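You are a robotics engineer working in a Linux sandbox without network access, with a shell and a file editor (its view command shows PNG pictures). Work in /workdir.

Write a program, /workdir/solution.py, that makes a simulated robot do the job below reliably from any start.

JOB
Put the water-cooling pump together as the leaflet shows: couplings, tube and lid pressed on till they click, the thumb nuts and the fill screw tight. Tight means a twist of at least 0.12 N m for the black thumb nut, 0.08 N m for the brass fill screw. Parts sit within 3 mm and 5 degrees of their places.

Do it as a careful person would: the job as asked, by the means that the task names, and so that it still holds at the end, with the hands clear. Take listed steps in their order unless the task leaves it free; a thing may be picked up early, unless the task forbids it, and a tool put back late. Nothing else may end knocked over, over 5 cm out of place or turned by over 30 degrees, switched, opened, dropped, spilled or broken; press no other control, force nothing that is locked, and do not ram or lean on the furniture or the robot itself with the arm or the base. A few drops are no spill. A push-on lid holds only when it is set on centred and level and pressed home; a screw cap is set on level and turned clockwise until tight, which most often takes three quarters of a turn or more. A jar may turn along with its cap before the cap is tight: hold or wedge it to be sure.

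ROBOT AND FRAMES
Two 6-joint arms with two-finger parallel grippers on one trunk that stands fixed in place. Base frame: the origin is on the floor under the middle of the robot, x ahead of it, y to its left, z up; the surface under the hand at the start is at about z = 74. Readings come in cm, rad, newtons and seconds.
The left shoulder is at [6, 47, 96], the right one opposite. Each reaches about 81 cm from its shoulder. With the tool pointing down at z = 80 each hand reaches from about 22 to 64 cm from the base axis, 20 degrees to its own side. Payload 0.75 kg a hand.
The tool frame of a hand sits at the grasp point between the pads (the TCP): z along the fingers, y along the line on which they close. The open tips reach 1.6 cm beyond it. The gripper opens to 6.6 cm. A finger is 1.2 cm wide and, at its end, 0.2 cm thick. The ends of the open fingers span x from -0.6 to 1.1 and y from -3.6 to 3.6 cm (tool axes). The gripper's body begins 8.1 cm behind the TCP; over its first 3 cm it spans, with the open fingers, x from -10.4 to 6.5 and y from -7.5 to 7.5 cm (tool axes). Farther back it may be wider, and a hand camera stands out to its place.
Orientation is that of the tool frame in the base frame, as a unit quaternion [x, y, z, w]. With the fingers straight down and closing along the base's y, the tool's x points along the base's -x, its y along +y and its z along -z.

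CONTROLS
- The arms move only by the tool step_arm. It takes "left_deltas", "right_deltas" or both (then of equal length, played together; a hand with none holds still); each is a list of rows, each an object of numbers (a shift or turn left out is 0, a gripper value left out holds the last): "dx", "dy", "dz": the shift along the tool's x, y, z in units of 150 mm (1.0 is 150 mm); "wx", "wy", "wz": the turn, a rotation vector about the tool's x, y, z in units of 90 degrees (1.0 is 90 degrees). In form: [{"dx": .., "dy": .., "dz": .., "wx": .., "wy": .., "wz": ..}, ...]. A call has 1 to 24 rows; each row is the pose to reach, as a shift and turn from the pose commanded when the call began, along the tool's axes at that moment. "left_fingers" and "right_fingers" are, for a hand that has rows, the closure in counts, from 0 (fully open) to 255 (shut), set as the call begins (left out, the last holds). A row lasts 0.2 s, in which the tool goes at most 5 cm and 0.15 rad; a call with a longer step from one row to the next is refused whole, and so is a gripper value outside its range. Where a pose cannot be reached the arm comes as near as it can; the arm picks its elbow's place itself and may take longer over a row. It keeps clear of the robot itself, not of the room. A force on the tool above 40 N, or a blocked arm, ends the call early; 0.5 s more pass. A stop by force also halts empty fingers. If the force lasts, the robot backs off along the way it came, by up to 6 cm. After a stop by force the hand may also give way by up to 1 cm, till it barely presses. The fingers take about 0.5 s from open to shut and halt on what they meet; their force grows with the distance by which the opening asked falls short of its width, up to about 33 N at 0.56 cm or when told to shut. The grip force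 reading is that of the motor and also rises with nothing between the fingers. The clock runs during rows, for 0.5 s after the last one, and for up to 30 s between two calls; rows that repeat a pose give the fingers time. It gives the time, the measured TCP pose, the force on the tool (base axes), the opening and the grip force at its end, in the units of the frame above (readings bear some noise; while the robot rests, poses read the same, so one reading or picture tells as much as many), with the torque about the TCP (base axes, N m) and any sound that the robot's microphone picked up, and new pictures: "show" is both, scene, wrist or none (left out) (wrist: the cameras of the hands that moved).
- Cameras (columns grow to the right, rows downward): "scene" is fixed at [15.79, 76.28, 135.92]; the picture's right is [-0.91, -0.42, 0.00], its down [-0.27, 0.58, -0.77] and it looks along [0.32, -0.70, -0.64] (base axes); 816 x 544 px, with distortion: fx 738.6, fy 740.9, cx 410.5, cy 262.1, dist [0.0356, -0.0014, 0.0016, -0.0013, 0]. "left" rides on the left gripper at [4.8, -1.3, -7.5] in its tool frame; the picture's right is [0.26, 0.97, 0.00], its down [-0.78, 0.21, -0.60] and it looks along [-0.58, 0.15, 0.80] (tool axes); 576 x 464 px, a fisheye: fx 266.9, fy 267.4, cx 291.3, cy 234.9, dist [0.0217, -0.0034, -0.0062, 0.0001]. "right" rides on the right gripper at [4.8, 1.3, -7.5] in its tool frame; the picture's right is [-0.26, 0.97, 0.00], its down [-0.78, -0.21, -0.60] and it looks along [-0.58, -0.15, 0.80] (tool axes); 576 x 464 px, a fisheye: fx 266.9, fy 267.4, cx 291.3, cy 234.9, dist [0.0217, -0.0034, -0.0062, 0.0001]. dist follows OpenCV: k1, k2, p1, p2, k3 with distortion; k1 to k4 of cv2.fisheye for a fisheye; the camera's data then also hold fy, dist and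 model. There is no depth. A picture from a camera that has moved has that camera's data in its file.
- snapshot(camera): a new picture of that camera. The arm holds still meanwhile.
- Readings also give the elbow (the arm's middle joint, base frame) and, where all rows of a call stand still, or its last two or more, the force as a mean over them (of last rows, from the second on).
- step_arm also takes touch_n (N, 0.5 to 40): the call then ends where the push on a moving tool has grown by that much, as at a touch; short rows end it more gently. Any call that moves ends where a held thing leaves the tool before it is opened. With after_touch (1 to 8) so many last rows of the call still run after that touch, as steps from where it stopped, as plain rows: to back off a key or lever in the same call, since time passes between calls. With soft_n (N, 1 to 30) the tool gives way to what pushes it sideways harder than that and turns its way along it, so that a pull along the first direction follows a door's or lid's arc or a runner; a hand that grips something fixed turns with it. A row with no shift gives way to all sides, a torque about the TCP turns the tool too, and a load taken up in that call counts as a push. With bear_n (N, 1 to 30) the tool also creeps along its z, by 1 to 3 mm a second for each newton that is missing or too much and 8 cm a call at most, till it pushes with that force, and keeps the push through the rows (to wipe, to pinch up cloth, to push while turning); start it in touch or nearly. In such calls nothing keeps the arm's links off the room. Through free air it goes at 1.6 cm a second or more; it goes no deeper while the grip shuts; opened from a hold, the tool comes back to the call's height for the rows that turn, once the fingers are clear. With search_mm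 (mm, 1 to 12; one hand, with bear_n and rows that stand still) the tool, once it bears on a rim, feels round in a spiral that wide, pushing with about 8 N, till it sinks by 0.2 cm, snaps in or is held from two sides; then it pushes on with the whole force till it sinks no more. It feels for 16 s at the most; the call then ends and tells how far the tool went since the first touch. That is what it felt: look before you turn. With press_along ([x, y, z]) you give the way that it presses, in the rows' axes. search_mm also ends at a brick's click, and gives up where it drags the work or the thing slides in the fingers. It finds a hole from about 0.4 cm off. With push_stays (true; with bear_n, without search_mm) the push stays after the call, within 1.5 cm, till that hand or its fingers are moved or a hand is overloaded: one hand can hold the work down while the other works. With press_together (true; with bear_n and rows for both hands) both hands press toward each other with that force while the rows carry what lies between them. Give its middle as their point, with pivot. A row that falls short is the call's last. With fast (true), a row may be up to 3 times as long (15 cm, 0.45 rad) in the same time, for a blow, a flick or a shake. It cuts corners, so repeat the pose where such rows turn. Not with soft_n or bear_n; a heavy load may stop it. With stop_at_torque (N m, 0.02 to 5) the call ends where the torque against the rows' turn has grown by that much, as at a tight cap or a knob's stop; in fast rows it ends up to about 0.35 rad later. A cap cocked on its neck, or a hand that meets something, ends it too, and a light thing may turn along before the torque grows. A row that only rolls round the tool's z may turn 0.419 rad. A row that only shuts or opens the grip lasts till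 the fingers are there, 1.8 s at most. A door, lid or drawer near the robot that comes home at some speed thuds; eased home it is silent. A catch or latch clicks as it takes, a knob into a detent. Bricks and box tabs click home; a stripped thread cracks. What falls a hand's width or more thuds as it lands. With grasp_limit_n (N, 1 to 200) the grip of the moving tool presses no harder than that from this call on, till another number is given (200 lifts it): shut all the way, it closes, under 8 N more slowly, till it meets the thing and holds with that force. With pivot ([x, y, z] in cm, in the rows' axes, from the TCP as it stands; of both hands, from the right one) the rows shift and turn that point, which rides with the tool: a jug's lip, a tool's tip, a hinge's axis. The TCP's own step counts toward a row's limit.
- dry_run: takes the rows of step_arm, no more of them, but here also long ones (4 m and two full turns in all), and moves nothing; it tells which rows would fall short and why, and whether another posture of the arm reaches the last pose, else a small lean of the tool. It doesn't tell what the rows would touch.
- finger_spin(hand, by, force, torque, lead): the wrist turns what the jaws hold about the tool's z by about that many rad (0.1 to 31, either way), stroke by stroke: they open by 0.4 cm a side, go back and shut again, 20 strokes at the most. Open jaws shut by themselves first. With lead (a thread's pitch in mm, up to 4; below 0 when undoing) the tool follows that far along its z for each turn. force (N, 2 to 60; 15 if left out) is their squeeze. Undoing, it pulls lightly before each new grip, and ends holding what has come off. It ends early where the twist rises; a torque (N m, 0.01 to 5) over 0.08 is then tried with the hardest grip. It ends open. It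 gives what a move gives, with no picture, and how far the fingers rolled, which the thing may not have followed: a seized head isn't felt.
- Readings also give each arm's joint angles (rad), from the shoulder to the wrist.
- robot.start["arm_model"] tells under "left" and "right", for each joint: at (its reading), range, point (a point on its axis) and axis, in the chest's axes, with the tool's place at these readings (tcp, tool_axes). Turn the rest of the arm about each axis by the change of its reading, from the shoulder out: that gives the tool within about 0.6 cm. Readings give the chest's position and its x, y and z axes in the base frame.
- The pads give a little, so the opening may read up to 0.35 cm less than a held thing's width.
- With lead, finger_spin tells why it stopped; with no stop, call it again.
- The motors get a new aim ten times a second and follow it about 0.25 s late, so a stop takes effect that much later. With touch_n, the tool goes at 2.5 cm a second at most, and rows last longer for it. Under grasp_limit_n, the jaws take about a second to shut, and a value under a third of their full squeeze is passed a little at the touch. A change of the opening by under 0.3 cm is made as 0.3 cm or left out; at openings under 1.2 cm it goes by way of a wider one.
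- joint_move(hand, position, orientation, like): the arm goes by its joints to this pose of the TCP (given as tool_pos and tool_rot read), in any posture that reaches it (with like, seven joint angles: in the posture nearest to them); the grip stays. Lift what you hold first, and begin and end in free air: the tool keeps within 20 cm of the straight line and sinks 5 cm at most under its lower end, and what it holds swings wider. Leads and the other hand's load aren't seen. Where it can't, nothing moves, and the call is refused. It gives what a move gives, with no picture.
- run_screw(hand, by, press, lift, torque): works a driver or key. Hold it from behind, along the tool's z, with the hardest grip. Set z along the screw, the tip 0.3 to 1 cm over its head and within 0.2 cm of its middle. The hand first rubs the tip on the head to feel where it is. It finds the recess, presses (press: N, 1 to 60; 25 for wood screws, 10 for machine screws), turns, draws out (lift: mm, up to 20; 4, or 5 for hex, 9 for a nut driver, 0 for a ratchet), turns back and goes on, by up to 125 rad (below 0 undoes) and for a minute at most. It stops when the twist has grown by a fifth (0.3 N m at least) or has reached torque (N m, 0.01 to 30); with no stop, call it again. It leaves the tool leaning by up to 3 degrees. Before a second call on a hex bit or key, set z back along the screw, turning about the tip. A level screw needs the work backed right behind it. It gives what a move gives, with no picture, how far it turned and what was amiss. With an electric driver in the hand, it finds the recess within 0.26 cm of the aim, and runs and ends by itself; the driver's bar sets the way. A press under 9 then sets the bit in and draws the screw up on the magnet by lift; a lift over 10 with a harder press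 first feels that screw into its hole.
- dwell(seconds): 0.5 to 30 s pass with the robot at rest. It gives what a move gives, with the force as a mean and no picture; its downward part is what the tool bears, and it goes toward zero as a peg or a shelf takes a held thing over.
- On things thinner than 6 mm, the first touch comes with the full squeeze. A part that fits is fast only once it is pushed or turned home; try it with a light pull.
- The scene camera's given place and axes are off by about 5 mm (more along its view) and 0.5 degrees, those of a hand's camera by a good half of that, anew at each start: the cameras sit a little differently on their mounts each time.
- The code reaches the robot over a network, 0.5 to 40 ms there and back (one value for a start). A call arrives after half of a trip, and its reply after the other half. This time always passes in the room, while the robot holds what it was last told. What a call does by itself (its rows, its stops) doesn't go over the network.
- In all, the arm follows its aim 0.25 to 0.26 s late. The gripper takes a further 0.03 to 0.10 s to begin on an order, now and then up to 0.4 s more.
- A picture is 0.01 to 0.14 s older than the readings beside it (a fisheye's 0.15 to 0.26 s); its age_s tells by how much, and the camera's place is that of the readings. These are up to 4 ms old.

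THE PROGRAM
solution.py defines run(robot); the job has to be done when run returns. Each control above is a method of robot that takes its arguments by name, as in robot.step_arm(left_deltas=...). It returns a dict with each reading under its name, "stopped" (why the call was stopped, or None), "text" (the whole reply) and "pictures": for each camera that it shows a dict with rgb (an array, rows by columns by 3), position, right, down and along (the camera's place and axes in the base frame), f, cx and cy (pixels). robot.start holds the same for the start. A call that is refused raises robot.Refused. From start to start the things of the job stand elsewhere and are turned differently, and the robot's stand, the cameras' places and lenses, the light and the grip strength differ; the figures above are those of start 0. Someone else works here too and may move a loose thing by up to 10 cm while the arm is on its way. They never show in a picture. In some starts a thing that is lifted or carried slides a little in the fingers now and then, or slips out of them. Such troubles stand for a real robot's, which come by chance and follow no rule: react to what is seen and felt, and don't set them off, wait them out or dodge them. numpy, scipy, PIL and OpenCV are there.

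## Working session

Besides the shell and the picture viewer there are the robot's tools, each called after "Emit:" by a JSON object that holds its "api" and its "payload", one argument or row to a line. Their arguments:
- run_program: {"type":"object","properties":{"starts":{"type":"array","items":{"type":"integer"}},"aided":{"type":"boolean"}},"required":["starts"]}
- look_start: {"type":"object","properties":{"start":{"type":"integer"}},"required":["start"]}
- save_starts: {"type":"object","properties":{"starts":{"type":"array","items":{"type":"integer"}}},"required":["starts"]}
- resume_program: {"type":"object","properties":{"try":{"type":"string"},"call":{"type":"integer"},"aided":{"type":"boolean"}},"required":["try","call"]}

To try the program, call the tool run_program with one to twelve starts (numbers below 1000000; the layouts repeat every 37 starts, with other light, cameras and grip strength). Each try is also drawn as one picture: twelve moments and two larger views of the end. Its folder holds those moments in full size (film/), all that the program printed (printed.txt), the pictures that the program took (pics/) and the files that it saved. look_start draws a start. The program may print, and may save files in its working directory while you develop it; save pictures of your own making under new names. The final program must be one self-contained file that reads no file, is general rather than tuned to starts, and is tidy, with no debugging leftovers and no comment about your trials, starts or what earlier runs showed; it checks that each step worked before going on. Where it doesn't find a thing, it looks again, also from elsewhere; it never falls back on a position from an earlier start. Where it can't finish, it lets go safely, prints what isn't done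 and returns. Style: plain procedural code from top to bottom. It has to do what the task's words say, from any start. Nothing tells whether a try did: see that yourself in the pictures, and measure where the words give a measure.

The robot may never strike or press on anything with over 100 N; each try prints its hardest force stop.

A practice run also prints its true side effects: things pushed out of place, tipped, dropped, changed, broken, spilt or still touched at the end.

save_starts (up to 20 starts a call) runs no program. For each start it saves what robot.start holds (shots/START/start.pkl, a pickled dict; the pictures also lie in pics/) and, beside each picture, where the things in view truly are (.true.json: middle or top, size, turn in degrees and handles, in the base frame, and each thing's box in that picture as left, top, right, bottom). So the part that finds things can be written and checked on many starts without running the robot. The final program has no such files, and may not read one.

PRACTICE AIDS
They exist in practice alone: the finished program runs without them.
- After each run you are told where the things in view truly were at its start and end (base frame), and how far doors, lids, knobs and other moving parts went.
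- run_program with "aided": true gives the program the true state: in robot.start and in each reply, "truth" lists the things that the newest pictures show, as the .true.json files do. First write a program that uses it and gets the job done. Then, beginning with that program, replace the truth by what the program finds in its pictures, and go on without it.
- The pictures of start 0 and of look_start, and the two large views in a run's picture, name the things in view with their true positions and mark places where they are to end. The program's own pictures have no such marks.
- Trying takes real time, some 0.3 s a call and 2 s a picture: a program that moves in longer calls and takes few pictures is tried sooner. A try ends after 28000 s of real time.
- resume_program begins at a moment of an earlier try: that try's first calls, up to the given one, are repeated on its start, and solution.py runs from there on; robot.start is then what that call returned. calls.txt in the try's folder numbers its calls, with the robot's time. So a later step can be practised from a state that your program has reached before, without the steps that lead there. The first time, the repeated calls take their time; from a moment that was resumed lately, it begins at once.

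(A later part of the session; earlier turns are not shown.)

Emit:
{"api": "run_program", "payload": {
  "starts": [2,9,11,12],
  "aided": true
}}

```text
start 2: the program ran to its end; ended at 2370 s after 1462 calls; force stops 0; side effects: none; picture: runs/043_start2/film.png
truly, at the start (base frame, cm): pump body middle [39.1, 3.4, 77.4], turned 175.0 degrees; orange impeller middle [22.3, 27.4, 75.1], turned 52.0 degrees; red seal ring middle [31.0, 24.8, 75.5], turned -78.0 degrees; white pump top middle [49.0, 24.3, 75.6], turned -60.0 degrees; blue strainer middle [44.8, -19.2, 76.8], turned -177.0 degrees; black thumb nut middle [24.0, -1.1, 74.7], turned 118.0 degrees; black thumb nut middle [38.2, -10.5, 74.7], turned 9.0 degrees; black thumb nut middle [19.7, -9.6, 74.7], turned -157.0 degrees; black thumb nut middle [36.6, 17.4, 74.7], turned -79.0 degrees; chrome hose coupling middle [47.1, 12.8, 74.9], turned 130.0 degrees; chrome hose coupling middle [22.4, 4.5, 74.9], turned -120.0 degrees; clear reservoir tube middle [24.0, 11.9, 76.3], turned -53.0 degrees; black reservoir lid middle [50.3, -13.9, 75.0], turned -80.0 degrees; brass fill screw middle [37.5, -5.9, 75.0], turned 89.0 degrees; fitting holder middle [31.6, -18.0, 74.7], turned -90.0 degrees; seal holder middle [31.0, 24.8, 74.9], turned -78.0 degrees
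truly, at the end (base frame, cm): pump body middle [33.6, 3.8, 77.4], turned 95.0 degrees; white pump top middle [33.5, 3.8, 79.6], turned 95.0 degrees; blue strainer middle [44.8, -19.2, 76.8], turned -177.0 degrees; black thumb nut middle [24.0, -1.1, 74.7], turned 118.0 degrees; black thumb nut middle [38.2, -10.5, 74.7], turned 9.0 degrees; black thumb nut middle [19.7, -9.6, 74.7], turned -157.0 degrees; black thumb nut middle [42.9, 19.9, 74.7], turned -178.0 degrees; chrome hose coupling middle [31.8, 6.6, 81.1], turned -131.0 degrees; chrome hose coupling middle [34.7, 6.9, 81.2], turned 152.0 degrees; clear reservoir tube middle [38.6, 38.0, 76.3], turned -75.0 degrees; black reservoir lid middle [50.3, -13.9, 75.0], turned -80.0 degrees; brass fill screw middle [48.1, 40.3, 75.0], turned 99.0 degrees; key switch middle [29.7, -46.9, 75.5], turned -90.0 degrees; key switch middle [33.5, -46.9, 75.5], turned -90.0 degrees; key switch middle [29.7, -50.5, 75.5], turned -90.0 degrees; key switch middle [33.5, -50.5, 75.5], turned -90.0 degrees
5 mounted; 8 mishaps

start 9: the program ran to its end; ended at 1626 s after 730 calls; force stops 1, the hardest at 43 N; side effects: none; picture: runs/043_start9/film.png
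truly, at the start (base frame, cm): pump body middle [38.9, 12.0, 77.4], turned -87.0 degrees; orange impeller middle [48.2, 47.5, 75.1], turned -106.0 degrees; red seal ring middle [26.6, 32.5, 75.5], turned -68.0 degrees; white pump top middle [42.1, 31.9, 75.6], turned -54.0 degrees; blue strainer middle [48.7, -9.8, 76.8], turned 162.0 degrees; black thumb nut middle [52.9, 9.9, 74.7], turned 29.0 degrees; black thumb nut middle [50.8, -1.7, 74.7], turned 48.0 degrees; black thumb nut middle [43.4, -11.6, 74.7], turned -157.0 degrees; black thumb nut middle [30.5, -8.3, 74.7], turned -125.0 degrees; chrome hose coupling middle [48.7, 10.6, 74.9], turned -74.0 degrees; chrome hose coupling middle [31.6, -22.5, 74.9], turned -116.0 degrees; clear reservoir tube middle [25.6, 11.7, 76.3], turned 28.0 degrees; black reservoir lid middle [58.1, 16.7, 75.0], turned 22.0 degrees; brass fill screw middle [27.3, -0.1, 75.0], turned 5.0 degrees; fitting holder middle [36.6, -8.0, 74.7], turned -90.0 degrees; seal holder middle [26.6, 32.5, 74.9], turned -68.0 degrees
truly, at the end (base frame, cm): pump body middle [38.9, 12.0, 77.4], turned -87.0 degrees; white pump top middle [38.9, 12.0, 79.6], turned -87.0 degrees; blue strainer middle [48.7, -9.8, 76.8], turned 162.0 degrees; black thumb nut middle [52.9, 9.9, 74.7], turned 29.0 degrees; black thumb nut middle [50.8, -1.7, 74.7], turned 48.0 degrees; black thumb nut middle [43.4, -11.6, 74.7], turned -157.0 degrees; black thumb nut middle [30.5, -8.3, 74.7], turned -125.0 degrees; chrome hose coupling middle [48.7, 10.6, 74.9], turned -74.0 degrees; chrome hose coupling middle [31.6, -22.5, 74.9], turned -116.0 degrees; clear reservoir tube middle [25.6, 11.7, 76.3], turned 28.0 degrees; black reservoir lid middle [58.1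, 16.7, 75.0], turned 22.0 degrees; brass fill screw middle [27.3, -0.1, 75.0], turned 5.0 degrees; key switch middle [34.7, -44.1, 75.5], turned -90.0 degrees; key switch middle [34.7, -40.5, 75.5], turned -90.0 degrees; key switch middle [34.7, -36.9, 75.5], turned -90.0 degrees; key switch middle [38.5, -44.1, 75.5], turned -90.0 degrees
1 mounted; 9 mishaps

start 11: the program ran to its end; ended at 2404 s after 1352 calls; force stops 0; side effects: none; picture: runs/043_start11/film.png
truly, at the start (base frame, cm): pump body middle [45.9, 5.4, 77.4], turned 179.0 degrees; orange impeller middle [29.8, 11.5, 75.1], turned -128.0 degrees; red seal ring middle [37.2, 28.8, 75.5], turned -93.0 degrees; white pump top middle [52.6, 25.2, 75.6], turned -37.0 degrees; blue strainer middle [56.9, -1.7, 76.8], turned -96.0 degrees; black thumb nut middle [33.0, -9.9, 74.7], turned -98.0 degrees; black thumb nut middle [46.2, -37.6, 74.7], turned -109.0 degrees; black thumb nut middle [49.7, -29.2, 74.7], turned -120.0 degrees; black thumb nut middle [59.1, -34.6, 74.7], turned -116.0 degrees; chrome hose coupling middle [43.9, -5.8, 74.9], turned 22.0 degrees; chrome hose coupling middle [51.4, -9.4, 74.9], turned -7.0 degrees; clear reservoir tube middle [61.1, -26.6, 76.3], turned 93.0 degrees; black reservoir lid middle [30.0, 0.2, 75.0], turned 11.0 degrees; brass fill screw middle [34.5, -29.7, 75.0], turned 93.0 degrees; seal holder middle [37.2, 28.8, 74.9], turned -93.0 degrees; fitting holder middle [41.6, -23.0, 74.7], turned -90.0 degrees
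truly, at the end (base frame, cm): pump body middle [42.7, 13.3, 77.4], turned 178.0 degrees; white pump top middle [42.7, 13.4, 79.6], turned 178.0 degrees; blue strainer middle [56.9, -1.7, 76.8], turned -96.0 degrees; black thumb nut middle [48.9, 33.6, 74.7], turned -33.0 degrees; black thumb nut middle [46.2, -37.6, 74.7], turned -109.0 degrees; black thumb nut middle [49.7, -29.2, 74.7], turned -120.0 degrees; black thumb nut middle [59.1, -34.6, 74.7], turned -116.0 degrees; chrome hose coupling middle [39.6, 12.0, 81.1], turned -62.0 degrees; clear reservoir tube middle [61.1, -26.6, 76.3], turned 93.0 degrees; black reservoir lid middle [30.0, 0.2, 75.0], turned 11.0 degrees; brass fill screw middle [34.5, -29.7, 75.0], turned 93.0 degrees; key switch middle [39.7, -51.9, 75.5], turned -90.0 degrees; key switch middle [39.7, -55.5, 75.5], turned -90.0 degrees; seal holder middle [37.2, 28.8, 74.9], turned -93.0 degrees; key switch middle [43.5, -51.9, 75.5], turned -90.0 degrees; switch holder middle [41.6, -55.5, 74.6], turned -90.0 degrees
5 mounted; 8 mishaps

start 12: the program ran to its end; ended at 2510 s after 1526 calls; force stops 0; side effects: none; picture: runs/043_start12/film.png
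truly, at the start (base frame, cm): pump body middle [46.6, 9.5, 77.4], turned -90.0 degrees; orange impeller middle [30.3, 19.7, 75.1], turned -99.0 degrees; red seal ring middle [34.6, 32.2, 75.5], turned -99.0 degrees; white pump top middle [48.8, 27.5, 75.6], turned 80.0 degrees; blue strainer middle [44.2, -4.2, 76.8], turned 142.0 degrees; black thumb nut middle [33.5, -25.9, 74.7], turned 70.0 degrees; black thumb nut middle [58.0, -16.4, 74.7], turned 1.0 degrees; black thumb nut middle [54.8, 1.2, 74.7], turned -123.0 degrees; black thumb nut middle [48.8, -3.0, 74.7], turned 68.0 degrees; chrome hose coupling middle [38.2, 24.1, 74.9], turned 4.0 degrees; chrome hose coupling middle [27.0, -9.0, 74.9], turned -33.0 degrees; clear reservoir tube middle [40.5, -25.8, 76.3], turned 162.0 degrees; black reservoir lid middle [50.3, -16.3, 75.0], turned -103.0 degrees; brass fill screw middle [35.3, 11.7, 75.0], turned -48.0 degrees; seal holder middle [34.6, 32.2, 74.9], turned -99.0 degrees; fitting holder middle [35.1, -3.4, 74.7], turned -108.0 degrees
truly, at the end (base frame, cm): pump body middle [40.0, 12.5, 77.4], turned -27.0 degrees; white pump top middle [40.0, 12.5, 79.6], turned -27.0 degrees; blue strainer middle [44.2, -4.2, 76.8], turned 142.0 degrees; black thumb nut middle [44.3, 24.4, 74.7], turned -22.0 degrees; black thumb nut middle [58.0, -16.4, 74.7], turned 1.0 degrees; black thumb nut middle [48.8, -3.0, 74.7], turned 68.0 degrees; chrome hose coupling middle [41.9, 9.8, 81.2], turned -159.0 degrees; chrome hose coupling middle [43.2, 12.5, 81.2], turned 19.0 degrees; clear reservoir tube middle [40.5, -25.8, 76.3], turned 162.0 degrees; black reservoir lid middle [50.3, -16.3, 75.0], turned -103.0 degrees; brass fill screw middle [48.2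, 44.4, 75.0], turned -4.0 degrees; key switch middle [39.7, -41.9, 75.5], turned -90.0 degrees; key switch middle [39.7, -45.5, 75.5], turned -90.0 degrees; key switch middle [39.7, -49.1, 75.5], turned -90.0 degrees; seal holder middle [34.6, 32.2, 74.9], turned -99.0 degrees; key switch middle [43.5, -41.9, 75.5], turned -90.0 degrees
5 mounted; 11 mishaps
```

```bash
cd /workdir; for s in 2 9 11 12; do echo "--- $s"; grep -E "PRINT|  >|=====|squeezed|released|left |clicked|pulled|CRASH" runs/043_start$s/log.txt | cut -c1-190 | head -36; done
```

```text
--- 2
  44 ===== impeller t 100.2 cpu 34.76
  45 pump left 0 [33.  4. 74.] ['screw', 'tube'] 4.72
  46 relay screw left [37.58 -6.04 76.65] 20 0 [49. 40. 74.]
  71 pump left 0 [33.  4. 74.] ['tube'] 3.92
  72 relay tube left [23.6  11.41 76.69] -20 0 [43.36 39.15 76.43]
  96 pump left 0 [33.  4. 74.] [] 3.62
 115 bring impeller left [22.89 27.43 77.35]
 142 released impeller [0. 0. 0.] TRUE [-0.1   0.07  0.02] tilt 0 yaw 44 ERR [-0.11 -0.06  0.02] left
 146 left impeller [-0.06  0.    0.09] 0.96 0.98 [0.   0.01 1.  ] TRUE [-0.1   0.07  0.02] tilt 0 yaw 44 ERR [-0.05 -0.06 -0.07] left
 146 ===== ring t 296.6 cpu 42.07
 147 bring ring left [31.62 26.99 77.01]
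 170 released ring [-0. -0. -0.] TRUE [-0.22 -0.12 -0.15] tilt 6 yaw -89 ERR [-0.19  0.17 -0.15] left
 183 squeezed ring [ 0.11  0.03 -0.  ] [-0.01  0.05  0.04] 5.06 TRUE [-0.22 -0.12 -0.15] tilt 6 yaw -89 ERR [-0.34 -0.12 -0.15] left
 195 squeezed ring [0.06 0.07 0.01] [ 0.04 -0.08  0.2 ] 5.11 TRUE [-0.21 -0.02 -0.15] tilt 5 yaw -89 ERR [-0.12  0.26 -0.16] left
 200 left ring [-0.1  -0.08  0.21] 0.8 0.86 [ 0.03 -0.06  1.  ] TRUE [-0.21 -0.02 -0.15] tilt 5 yaw -89 ERR [-0.11  0.04 -0.36] left
 200 ===== top t 393.1 cpu 43.57
 201 bring top left [49.4 24.1 76.1]
 231 released top [0. 0. 0.] TRUE [ 0.    0.   -0.05] tilt 0 yaw 0 ERR [ 0.   -0.   -0.05] left
 236 left top [-0.04 -0.02  0.02] 0.74 0.74 [-0.  0.  1.] TRUE [ 0.    0.   -0.05] tilt 0 yaw 0 ERR [ 0.04 -0.02 -0.07] left
 236 ===== coupling 1 t 445.6 cpu 44.81
 237 relay coupling 1 left [46.91 13.22 75.61] -34 0 [45. 26. 74.]
 261 bring coupling 1 left [45.43 25.34 78.14]
 293 clicked coupling 1 [-0.04 -0.05  0.74] False TRUE [-0.05  0.05  0.58] tilt 2 yaw -223 ERR [-0.03  0.09 -0.16] left
 312   > ['heard: snap']
 314 clicked coupling 1 [ 0.07  0.04 -0.27] True TRUE [-0.05  0.05 -0.02] tilt 0 yaw -226 ERR [0.12 0.06 0.25] left
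 317 released coupling 1 [-0.  0. -0.] TRUE [-0.05  0.05 -0.02] tilt 0 yaw -226 ERR [ 0.02  0.07 -0.02] left
 318 ===== coupling 2 t 551.1 cpu 46.79
 319 relay coupling 2 left [22.95  4.28 75.95] 0 15 [45.83 27.54 74.85]
 327   > ["left hand out of reach, approached as far as the arm can: row 4 (row 4: the arm would meet the robot's body; short by 0.4 cm and 0.0 rad)"]
 328   > ["left hand out of reach, approached as far as the arm can: row 1 (row 1: the arm would meet the robot's body; short by 0.9 cm and 0.0 rad)"]
 329   > ["left hand out of reach, approached as far as the arm can: row 1 (row 1: the arm would meet the robot's body; short by 0.8 cm and 0.0 rad)"]
 346 relay coupling 2 left [44.4  25.41 75.6 ] -34 0 [45. 26. 74.]
 370 bring coupling 2 left [45.53 25.41 78.15]
 411   > ['heard: snap']
 413 clicked coupling 2 [-0.   -0.   -0.36] True TRUE [-0.01  0.13 -0.02] tilt 2 yaw 57 ERR [0.13 0.02 0.34] left
 416 released coupling 2 [-0.  0. -0.] TRUE [-0.01  0.13 -0.02] tilt 2 yaw 57 ERR [ 0.13  0.03 -0.02] left
--- 9
  44 ===== impeller t 101.7 cpu 32.08
  45 bring impeller left [48.18 47.87 77.35]
  70 released impeller [0. 0. 0.] TRUE [-0.   -0.01  0.02] tilt 0 yaw 267 ERR [-0.    0.    0.02] left
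  74 left impeller [-0.09  0.1   0.03] 0.94 0.94 [-0.03 -0.01  1.  ] TRUE [-0.   -0.01  0.02] tilt 0 yaw 267 ERR [ 0.06  0.12 -0.01] left
  74 ===== ring t 175.7 cpu 34.06
  75 bring ring left [27.15 30.62 77.01]
  97 released ring [-0.  0. -0.] TRUE [-0.3   0.01 -0.15] tilt 5 yaw -76 ERR [-0.3  -0.05 -0.15] left
 108 squeezed ring [-0.01 -0.02 -0.01] [ 0.02 -0.01 -0.  ] 5.02 TRUE [-0.1  -0.   -0.05] tilt 0 yaw -76 ERR [-0.05 -0.07 -0.04] left
 118 squeezed ring [-0.03  0.02  0.02] [-0.02 -0.08  0.12] 5.02 TRUE [-0.1  -0.   -0.05] tilt 0 yaw -76 ERR [-0.04  0.07 -0.07] left
 123 left ring [-0.07  0.01  0.05] 0.98 0.98 [-0.01  0.02  1.  ] TRUE [-0.1  -0.   -0.05] tilt 0 yaw -76 ERR [-0.01  0.03 -0.1 ] left
 123 ===== top t 247.0 cpu 35.46
 124 bring top left [41.76 32.12 76.1 ]
 147   > ['stopped in row 10 (left hand): the force on the tool passed its limit at 43 N (the readings are from after the stop); the commanded pose is now the measured one']
 147 PRINT top: stopped in row 10 (left hand): the force on the tool passed its limit at 43 N (the readings are from after the stop); the commanded pose is now the measured one
 151 ===== top t 286.1 cpu 36.4
 156 left impeller [-0.  0.  0.] 0.0 0.0 [0. 0. 1.] TRUE [0.   0.09 0.02] tilt 0 yaw 262 ERR [ 0.06 -0.07  0.02] left
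 156 PRINT top: the impeller has left its seat
 158 ===== impeller t 297.1 cpu 36.62
 233 PRINT impeller: the impeller is nowhere to be seen
 235 ===== impeller t 470.7 cpu 41.44
 316 PRINT impeller: the impeller is nowhere to be seen
 318 ===== impeller t 664.2 cpu 46.61
 399 PRINT impeller: the impeller is nowhere to be seen
 401 ===== impeller t 857.3 cpu 51.44
 481 PRINT impeller: the impeller is nowhere to be seen
 483 ===== impeller t 1048.3 cpu 55.6
 562 PRINT impeller: the impeller is nowhere to be seen
 564 ===== impeller t 1236.9 cpu 59.1
 644 PRINT impeller: the impeller is nowhere to be seen
 646 ===== impeller t 1428.2 cpu 62.66
 726 PRINT impeller: the impeller is nowhere to be seen
 730 PRINT Not done: impeller, top, coupling 1, coupling 2, nut 1
--- 11
  44 ===== impeller t 100.2 cpu 36.02
  45 pump left 0 [43. 14. 74.] [] 6.05
  66 bring impeller left [30.3  11.43 77.35]
  93 released impeller [-0.  0. -0.] TRUE [ 0.   -0.06  0.02] tilt 0 yaw -58 ERR [-0.01  0.06  0.02] left
  97 left impeller [ 0.06 -0.05  0.04] 0.91 0.93 [ 0.02 -0.01  1.  ] TRUE [ 0.   -0.06  0.02] tilt 0 yaw -58 ERR [-0.06  0.   -0.02] left
  97 ===== ring t 213.2 cpu 40.29
  98 bring ring left [38.27 31.25 77.01]
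 126 released ring [-0.  0. -0.] TRUE [ 0.19  0.14 -0.05] tilt 6 yaw -62 ERR [ 0.23 -0.08 -0.05] left
 137 squeezed ring [ 0.17 -0.11 -0.05] [ 0.13 -0.15 -0.02] 5.02 TRUE [-0.    0.04 -0.05] tilt 5 yaw -58 ERR [-0.01 -0.23  0.  ] left
 148 squeezed ring [ 0.14 -0.1  -0.05] [ 0.32 -0.15  0.57] 5.02 TRUE [-0.    0.04 -0.05] tilt 0 yaw -57 ERR [ 0.2  -0.01  0.  ] left
 153 left ring [-0.05  0.06 -0.02] 0.88 0.89 [-0.01  0.01  1.  ] TRUE [-0.    0.04 -0.05] tilt 0 yaw -57 ERR [-0.05  0.02 -0.03] left
 153 ===== top t 299.1 cpu 42.28
 154 bring top left [52.57 25.87 76.1 ]
 187 released top [-0.  0.  0.] TRUE [ 0.   -0.1  -0.05] tilt 0 yaw 0 ERR [-0.   -0.1  -0.05] left
 193 left top [-0.01 -0.04 -0.03] 0.76 0.76 [-0.  0.  1.] TRUE [ 0.   -0.1  -0.05] tilt 0 yaw 0 ERR [-0.02 -0.06 -0.02] left
 193 ===== coupling 1 t 364.1 cpu 48.57
 248 bring coupling 1 left [41.41  1.54 78.16]
 284   > ['heard: snap']
 286 clicked coupling 1 [ 0.05  0.01 -0.3 ] True TRUE [ 0.05 -0.09 -0.02] tilt 0 yaw -241 ERR [ 0.02 -0.1   0.28] left
 289 released coupling 1 [-0.  0.  0.] TRUE [ 0.05  0.01 -0.02] tilt 0 yaw -241 ERR [-0.05 -0.   -0.02] left
 290 ===== coupling 2 t 522.7 cpu 50.86
 342 bring coupling 2 left [41.15  1.69 78.15]
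 389   > ['heard: snap']
 391 clicked coupling 2 [ 0.04 -0.02 -0.18] True TRUE [ 0.06 -0.09 -0.02] tilt 0 yaw -323 ERR [-0.08 -0.01  0.16] left
 394 released coupling 2 [0. 0. 0.] TRUE [ 0.06 -0.09 -0.02] tilt 0 yaw -323 ERR [-0.11  0.02 -0.02] left
 395 ===== nut 1 t 674.1 cpu 53.77
 401 PRINT nut 1: the nut 1 is not where it was
 403 ===== nut 1 t 707.4 cpu 67.63
 434 relay nut 1 left [41.55  0.07 76.06] 0 0 [49. 34. 74.]
 461 relay nut 1 left [49.31 33.76 76.09] 0 0 [51. 28. 74.]
 483 relay nut 1 left [51.38 27.85 76.11] 0 0 [49. 34. 74.]
 504 relay nut 1 left [49.46 33.98 76.1 ] 0 0 [49. 28. 74.]
 524 relay nut 1 left [49.49 27.86 76.09] 0 0 [49. 34. 74.]
 546 PRINT nut 1: the nut 1 does not get to the pump
 548 ===== nut 1 t 984.5 cpu 130.86
 549 relay nut 1 left [49.62 33.9  76.06] 0 0 [49. 28. 74.]
--- 12
  44 ===== impeller t 99.7 cpu 34.62
  45 pump left 0 [41. 12. 74.] ['screw'] 7.39
  46 relay screw left [36.02 11.13 76.6 ] 0 0 [49. 44. 74.]
  71 pump left 0 [41. 12. 74.] [] 6.59
  92 bring impeller left [31.16 19.1  77.35]
  95 PRINT impeller: the impeller is not where it was
  97 ===== impeller t 220.9 cpu 40.86
 106 bring impeller left [33.   24.68 77.35]
 132 released impeller [-0. -0.  0.] TRUE [-0.03  0.08  0.02] tilt 0 yaw -59 ERR [-0.04 -0.07  0.02] left
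 136 left impeller [-0.05  0.11  0.06] 0.97 0.97 [-0.01 -0.03  1.  ] TRUE [-0.03  0.08  0.02] tilt 0 yaw -59 ERR [ 0.02  0.03 -0.04] left
 136 ===== ring t 276.4 cpu 42.82
 137 bring ring left [35.07 29.58 77.01]
 159 released ring [ 0.  0. -0.] TRUE [ 0.05  0.34 -0.05] tilt 6 yaw -91 ERR [ 0.02 -0.35 -0.04] left
 171 squeezed ring [ 0.04  0.02 -0.04] [ 0.06  0.04 -0.01] 5.04 TRUE [ 0.1   0.26 -0.15] tilt 5 yaw -92 ERR [ 0.21 -0.12 -0.11] left
 181 squeezed ring [-0.02  0.05 -0.01] [-0.04  0.16  0.16] 5.11 TRUE [ 0.05  0.12 -0.05] tilt 4 yaw -92 ERR [-0.   -0.1  -0.04] left
 187 left ring [0.02 0.05 0.19] 0.87 0.96 [0.02 0.07 1.  ] TRUE [ 0.05  0.12 -0.05] tilt 4 yaw -92 ERR [-0.02 -0.07 -0.24] left
 187 ===== top t 349.1 cpu 44.19
 188 bring top left [49.55 26.98 76.1 ]
 219 released top [-0.  0.  0.] TRUE [ 0.09  0.05 -0.05] tilt 0 yaw 0 ERR [ 0.09 -0.05 -0.05] left
 224 left top [ 0.14 -0.06  0.01] 0.76 0.75 [-0.  0.  1.] TRUE [ 0.09  0.05 -0.05] tilt 0 yaw 0 ERR [-0.05 -0.1  -0.06] left
 224 ===== coupling 1 t 401.4 cpu 45.51
 225 relay coupling 1 left [27.67 -8.74 75.61] -34 0 [47. 30. 74.]
 250 bring coupling 1 left [47.41 29.99 78.14]
 286 PRINT coupling 1: the coupling 1 has slid in the fingers
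 288 ===== coupling 1 t 507.6 cpu 48.09
 289 bring coupling 1 left [47.75 29.46 78.  ]
 292 PRINT coupling 1: the coupling 1 is not where it was
 294 ===== coupling 1 t 515.5 cpu 48.31
 303 relay coupling 1 left [48.92 28.93 75.61] -34 0 [47. 30. 74.]
 329 bring coupling 1 left [47.36 29.95 78.18]
 358 clicked coupling 1 [0.07 0.03 0.71] False TRUE [-0.06 -0.    0.58] tilt 0 yaw 41 ERR [ 0.13  0.06 -0.13] left
 381   > ['heard: snap']
 383 clicked coupling 1 [-0.2  -0.13 -0.12] True TRUE [-0.15 -0.05 -0.02] tilt 5 yaw 46 ERR [-0.08  0.03  0.1 ] left
 386 released coupling 1 [0. 0. 0.] TRUE [-0.15 -0.05 -0.02] tilt 5 yaw 46 ERR [ 0.15  0.06 -0.02] left
 387 ===== coupling 2 t 641.2 cpu 51.49
 388 relay coupling 2 left [39.71 23.78 75.61] -34 0 [47. 28. 74.]
```

```bash
cd /workdir && sed -n '/ 250 bring coupling 1/,/===== nut 1/p' runs/043_start12/log.txt | grep -v -E "seen |pump " | cut -c1-170 | head -120; sed -n '/ 124 bring top/,/ 158 /p' runs/043_start9/log.txt | cut -c1-200
```

```text
 250 bring coupling 1 left [47.41 29.99 78.14]
 254 check coupling 1 0.73 84 [-0.02 -0.18  0.02  0.   -0.   -0.  ]
 254 flipped 0.57
 258 took coupling 1 0.97 1.0
 260 rival 0.59 0.67 [-0.13  0.07  0.29 -0.    0.01 -0.  ]
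 260 grip coupling 1 0.59 [-0.1   0.   -0.01  0.01 -0.01 -0.  ] 0.97
 265 grip coupling 1 0.86 [-0.06  0.01 -0.06  0.01 -0.   -0.  ] 0.97
 269 grip coupling 1 0.69 [-0.07  0.02 -0.04  0.   -0.   -0.  ] 0.97
 269 lined coupling 1 [-0.12  0.02  1.1 ] TRUE [-0.06 -0.    0.98] tilt 1 yaw 76 ERR [-0.03 -0.06 -0.12] left
 273 rival 0.54 0.72 [-0.99  0.08  0.56  0.   -0.17 -0.  ]
 273 grip coupling 1 0.72 [-1.07  0.08  0.52  0.   -0.18 -0.  ] 0.97
 278 rival 0.45 0.7 [-0.12 -0.07 -0.08  0.   -0.27  0.01]
 278 grip coupling 1 0.7 [-1.19  0.01  0.44  0.   -0.45  0.01] 0.97
 280 down coupling 1 [-0.01 -0.02 -0.18  0.    0.    0.01]
 286 check coupling 1 0.47 50 [ 0.42 -0.42 -0.    0.   -0.   -0.  ]
 286 flipped 0.49
 286 PRINT coupling 1: the coupling 1 has slid in the fingers
 288 ===== coupling 1 t 507.6 cpu 48.09
 289 bring coupling 1 left [47.75 29.46 78.  ]
 292 check coupling 1 0.35 92 [-0.11  0.28  0.01 -0.    0.    0.  ]
 292 flipped 0.4
 292 PRINT coupling 1: the coupling 1 is not where it was
 294 ===== coupling 1 t 515.5 cpu 48.31
 303 relay coupling 1 left [48.92 28.93 75.61] -34 0 [47. 30. 74.]
 306 check coupling 1 0.68 101 [-0.02 -0.    0.03  0.01  0.01  0.04]
 306 flipped 0.45
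 312 took coupling 1 1.63 1.7
 314 grip coupling 1 0.82 [ 0.08  0.05 -0.04  0.    0.02  0.  ] 1.63
 319 grip coupling 1 0.82 [ 0.08  0.04 -0.04  0.    0.02  0.  ] 1.63
 321 down coupling 1 [ 0.25 -0.08  0.14 -0.01 -0.01 -0.  ]
 328 check coupling 1 0.66 151 [-0.12  0.25  0.18 -0.    0.   -0.  ]
 328 flipped 0.43
 329 bring coupling 1 left [47.36 29.95 78.18]
 333 check coupling 1 0.69 93 [-0.01 -0.17  0.02  0.    0.   -0.  ]
 333 flipped 0.55
 337 took coupling 1 0.97 1.0
 339 grip coupling 1 0.8 [-0.04  0.    0.01  0.01 -0.    0.  ] 0.97
 344 grip coupling 1 0.83 [-0.03  0.   -0.02  0.   -0.    0.  ] 0.97
 348 grip coupling 1 0.71 [-0.04  0.01 -0.01  0.   -0.    0.  ] 0.97
 348 lined coupling 1 [-0.14  0.15  1.12] TRUE [-0.15  0.18  0.88] tilt 0 yaw 41 ERR [-0.    0.03 -0.24] left
 350 grip coupling 1 0.74 [-0.03  0.02 -0.02  0.   -0.    0.  ] 0.97
 350 lined coupling 1 [0.02 0.02 1.13] TRUE [-0.06 -0.    0.98] tilt 0 yaw 41 ERR [ 0.08  0.03 -0.15] left
 352 sunk coupling 1 [0.08 0.07 0.87] TRUE [0.03 0.04 0.68] tilt 0 yaw 41 ERR [ 0.06  0.01 -0.19] left
 353   push 1.0 [ 0.07 -0.01 -0.87] [ 3.8 -3.1  5.2]
 354   push 2.5 [ 0.06 -0.01 -0.84] [-2.   2.   5.8]
 355   push 4.0 [ 0.06 -0.01 -0.84] [-1.1  2.3  6.9]
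 356   push 5.5 [ 0.06 -0.01 -0.73] [-2.4  3.8  9. ]
 358 clicked coupling 1 [0.07 0.03 0.71] False TRUE [-0.06 -0.    0.58] tilt 0 yaw 41 ERR [ 0.13  0.06 -0.13] left
 363 grip coupling 1 0.66 [-0.06  0.02 -0.01  0.   -0.01  0.  ] 0.97
 363 lined coupling 1 [-0.01  0.1   1.11] TRUE [-0.11  0.09  0.98] tilt 0 yaw 41 ERR [ 0.08  0.05 -0.13] left
 366 grip coupling 1 0.66 [-0.05  0.02 -0.01 -0.   -0.01  0.  ] 0.97
 366 lined coupling 1 [-0.01  0.07  1.09] TRUE [-0.06 -0.    0.98] tilt 0 yaw 41 ERR [ 0.09 -0.03 -0.11] left
 368 sunk coupling 1 [0.03 0.05 0.7 ] TRUE [-0.06 -0.    0.58] tilt 0 yaw 41 ERR [ 0.1   0.02 -0.12] left
 369   push 1.0 [ 0.06 -0.04 -0.7 ] [0.3 0.9 3.8]
 370   push 2.5 [ 0.06 -0.04 -0.69] [ 6.2 -5.4  6.8]
 371   push 4.0 [ 0.06 -0.05 -0.69] [ 3.5 -2.   7.3]
 372   push 5.5 [ 0.06 -0.05 -0.69] [ 4.1 -1.7  9. ]
 373   push 7.0 [ 0.07 -0.1  -0.64] [-4.   5.1  8.9]
 374   push 8.5 [ 0.1  -0.11 -0.64] [ 2.5 -2.2 11.9]
 375   push 10.0 [ 0.08 -0.09 -0.56] [ 0.1  0.9 10.8]
 376   push 11.5 [ 0.09 -0.1  -0.55] [ 5.6 -3.8 15. ]
 377   push 13.0 [ 0.08 -0.09 -0.53] [ 3.  -1.7 14.6]
 378   push 14.5 [ 0.1  -0.11 -0.52] [ 2.8 -2.2 17.6]
 379   push 16.0 [ 0.02 -0.15 -0.44] [-0.4 -0.4 16.7]
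 380   push 17.5 [ 0.02 -0.13 -0.36] [ 5.4 -4.4 19.5]
 381   > ['heard: snap']
 381   push 19.0 [-0.12 -0.13  0.09] [ 1.7 -0.9 18.9]
 383 clicked coupling 1 [-0.2  -0.13 -0.12] True TRUE [-0.15 -0.05 -0.02] tilt 5 yaw 46 ERR [-0.08  0.03  0.1 ] left
 386 released coupling 1 [0. 0. 0.] TRUE [-0.15 -0.05 -0.02] tilt 5 yaw 46 ERR [ 0.15  0.06 -0.02] left
 387 ===== coupling 2 t 641.2 cpu 51.49
 388 relay coupling 2 left [39.71 23.78 75.61] -34 0 [47. 28. 74.]
 394 check coupling 2 0.79 101 [-0.01  0.15  0.   -0.    0.01 -0.04]
 394 flipped 0.63
 401 took coupling 2 1.66 1.7
 403 grip coupling 2 0.79 [-0.02  0.04 -0.07 -0.    0.01 -0.  ] 1.66
 406 grip coupling 2 0.74 [-0.01  0.05 -0.07 -0.    0.01  0.01] 1.66
 408 down coupling 2 [ 0.17 -0.22  0.11  0.   -0.01  0.  ]
 415 check coupling 2 0.59 150 [-0.09  0.23  0.14 -0.   -0.   -0.11]
 415 flipped 0.48
 416 bring coupling 2 left [47.38 27.84 78.14]
 420 check coupling 2 0.62 89 [-0.08 -0.16  0.03  0.    0.    0.  ]
 420 flipped 0.53
 424 took coupling 2 0.97 1.0
 426 grip coupling 2 0.72 [-0.05  0.   -0.01  0.01  0.   -0.  ] 0.97
 432 grip coupling 2 0.84 [-0.03  0.   -0.04  0.    0.   -0.  ] 0.97
 436 grip coupling 2 0.9 [-0.06 -0.01 -0.03  0.01 -0.01 -0.  ] 0.97
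 436 lined coupling 2 [ 0.04 -0.05  1.12] TRUE [0.01 0.   0.98] tilt 0 yaw -132 ERR [ 0.06 -0.02 -0.14] left
 438 sunk coupling 2 [-0.    0.01  0.8 ] TRUE [-0.08 -0.04  0.68] tilt 0 yaw -132 ERR [-0.03 -0.09 -0.12] left
 439   push 1.0 [-0.01  0.03 -0.75] [ 3.6 -5.5  6.5]
 440   push 2.5 [ 0.    0.04 -0.69] [ 6.3 -7.8  8.6]
 441   push 4.0 [-0.01  0.04 -0.68] [ 5.6 -7.5 10.4]
 442   push 5.5 [-0.01  0.05 -0.64] [-5.5  6.2  6.8]
 443   push 7.0 [-0.01  0.05 -0.64] [ 0.3 -0.8 10.2]
 444   push 8.5 [-0.02  0.05 -0.59] [ 5.4 -5.4 13.9]
 445   push 10.0 [-0.01  0.05 -0.59] [-2.5  1.7 14.1]
 446   push 11.5 [-0.02  0.05 -0.59] [ 3. -4. 15.]
 447   push 13.0 [-0.03  0.06 -0.55] [ 0.2  0.1 15.6]
 448   push 14.5 [-0.03  0.05 -0.48] [ 4.4 -4.4 18.4]
 449   > ['heard: snap']
 449   push 16.0 [-0.08  0.07 -0.16] [ 3.7 -5.1 16.6]
 451 clicked coupling 2 [0.01 0.03 0.13] True TRUE [-0.08 -0.04 -0.02] tilt 1 yaw -132 ERR [-0.04 -0.11 -0.15] left
 454 released coupling 2 [-0.  0. -0.] TRUE [-0.08 -0.04 -0.02] tilt 1 yaw -132 ERR [-0.02 -0.09 -0.02] left
 455 ===== nut 1 t 737.4 cpu 53.22
 124 bring top left [41.76 32.12 76.1 ]
 128 check top 0.87 317 [ 0.01 -0.02  0.06 -0.   -0.   -0.  ]
 132 took top 5.57 5.55
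 134 grip top 0.83 [ 0.07  0.   -0.03  0.    0.   -0.  ] 5.57
 138 grip top 0.84 [ 0.07  0.   -0.03  0.    0.   -0.  ] 5.57
 138 pump 0.91 471 [-0.04  0.07 -0.01  0.   -0.   -0.  ]
 140 grip top 0.82 [ 0.07  0.   -0.03  0.    0.   -0.  ] 5.57
 140 pump 0.86 284 [ 0.11 -0.07  0.02 -0.   -0.   -0.  ]
 144 grip top 0.83 [ 0.07  0.   -0.03  0.    0.   -0.  ] 5.57
 144 lined top [0.06 0.02 3.13] TRUE [-0.    0.    3.05] tilt 0 yaw 0 ERR [-0.06  0.02 -0.08] left
 146 sunk top [0.08 0.05 2.17] TRUE [0.11 0.09 2.05] tilt 0 yaw 0 ERR [ 0.02 -0.04 -0.12] left
 147   > ['stopped in row 10 (left hand): the force on the tool passed its limit at 43 N (the readings are from after the stop); the commanded pose is now the measured one']
 147 PRINT top: stopped in row 10 (left hand): the force on the tool passed its limit at 43 N (the readings are from after the stop); the commanded pose is now the measured one
 151 ===== top t 286.1 cpu 36.4
 156 pump 0.89 219 [ 0.02 -0.01  0.    0.    0.    0.  ]
 156 left impeller [-0.  0.  0.] 0.0 0.0 [0. 0. 1.] TRUE [0.   0.09 0.02] tilt 0 yaw 262 ERR [ 0.06 -0.07  0.02] left
 156 PRINT top: the impeller has left its seat
 158 ===== impeller t 297.1 cpu 36.62
```

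```bash
cd /workdir; ls; wc -l src/*.py hx.py
```

```text
E.pkl
__pycache__
an1.py
an10.py
an11.py
an12.py
an13.py
an14.py
an15.py
an16.py
an17.py
an18.py
an19.py
an2.py
an20.py
an21.py
an22.py
an23.py
an24.py
an25.py
an26.py
an27.py
an28.py
an29.py
an3.py
an30.py
an31.py
an32.py
an33.py
an34.py
an35.py
an36.py
an36.txt
an37.py
an38.py
an39.py
an4.py
an5.py
an6.py
an7.py
an8.py
an9.py
arms.pkl
cal.pkl
cal0.pkl
cal1.pkl
ck
colours.pkl
dev.py
dv.py
e1.py
ed.py
ex.py
exp1.py
exp2.py
hx.py
lay.py
pics
pl.py
pl0.txt
pl1.txt
runs
sh.py
shots
solution.py
src
src_v1
src_v2
src_v3
st.py
start0
sv.py
svcal.pkl
t1.py
t10.py
t2.py
t3.py
t4.py
t5.py
t6.py
t7.py
t8.py
t9.py
trunk.pkl
v
vw.py
zoom.py
zz.py
    88 src/a_geom.py
    75 src/b_models.py
   320 src/c_vision.py
   137 src/d_arm.py
    91 src/e_move.py
   106 src/f_see.py
   385 src/g_plan.py
   210 src/h_afind.py
   364 src/h_handle.py
   408 src/i_job.py
    86 hx.py
  2270 total
```

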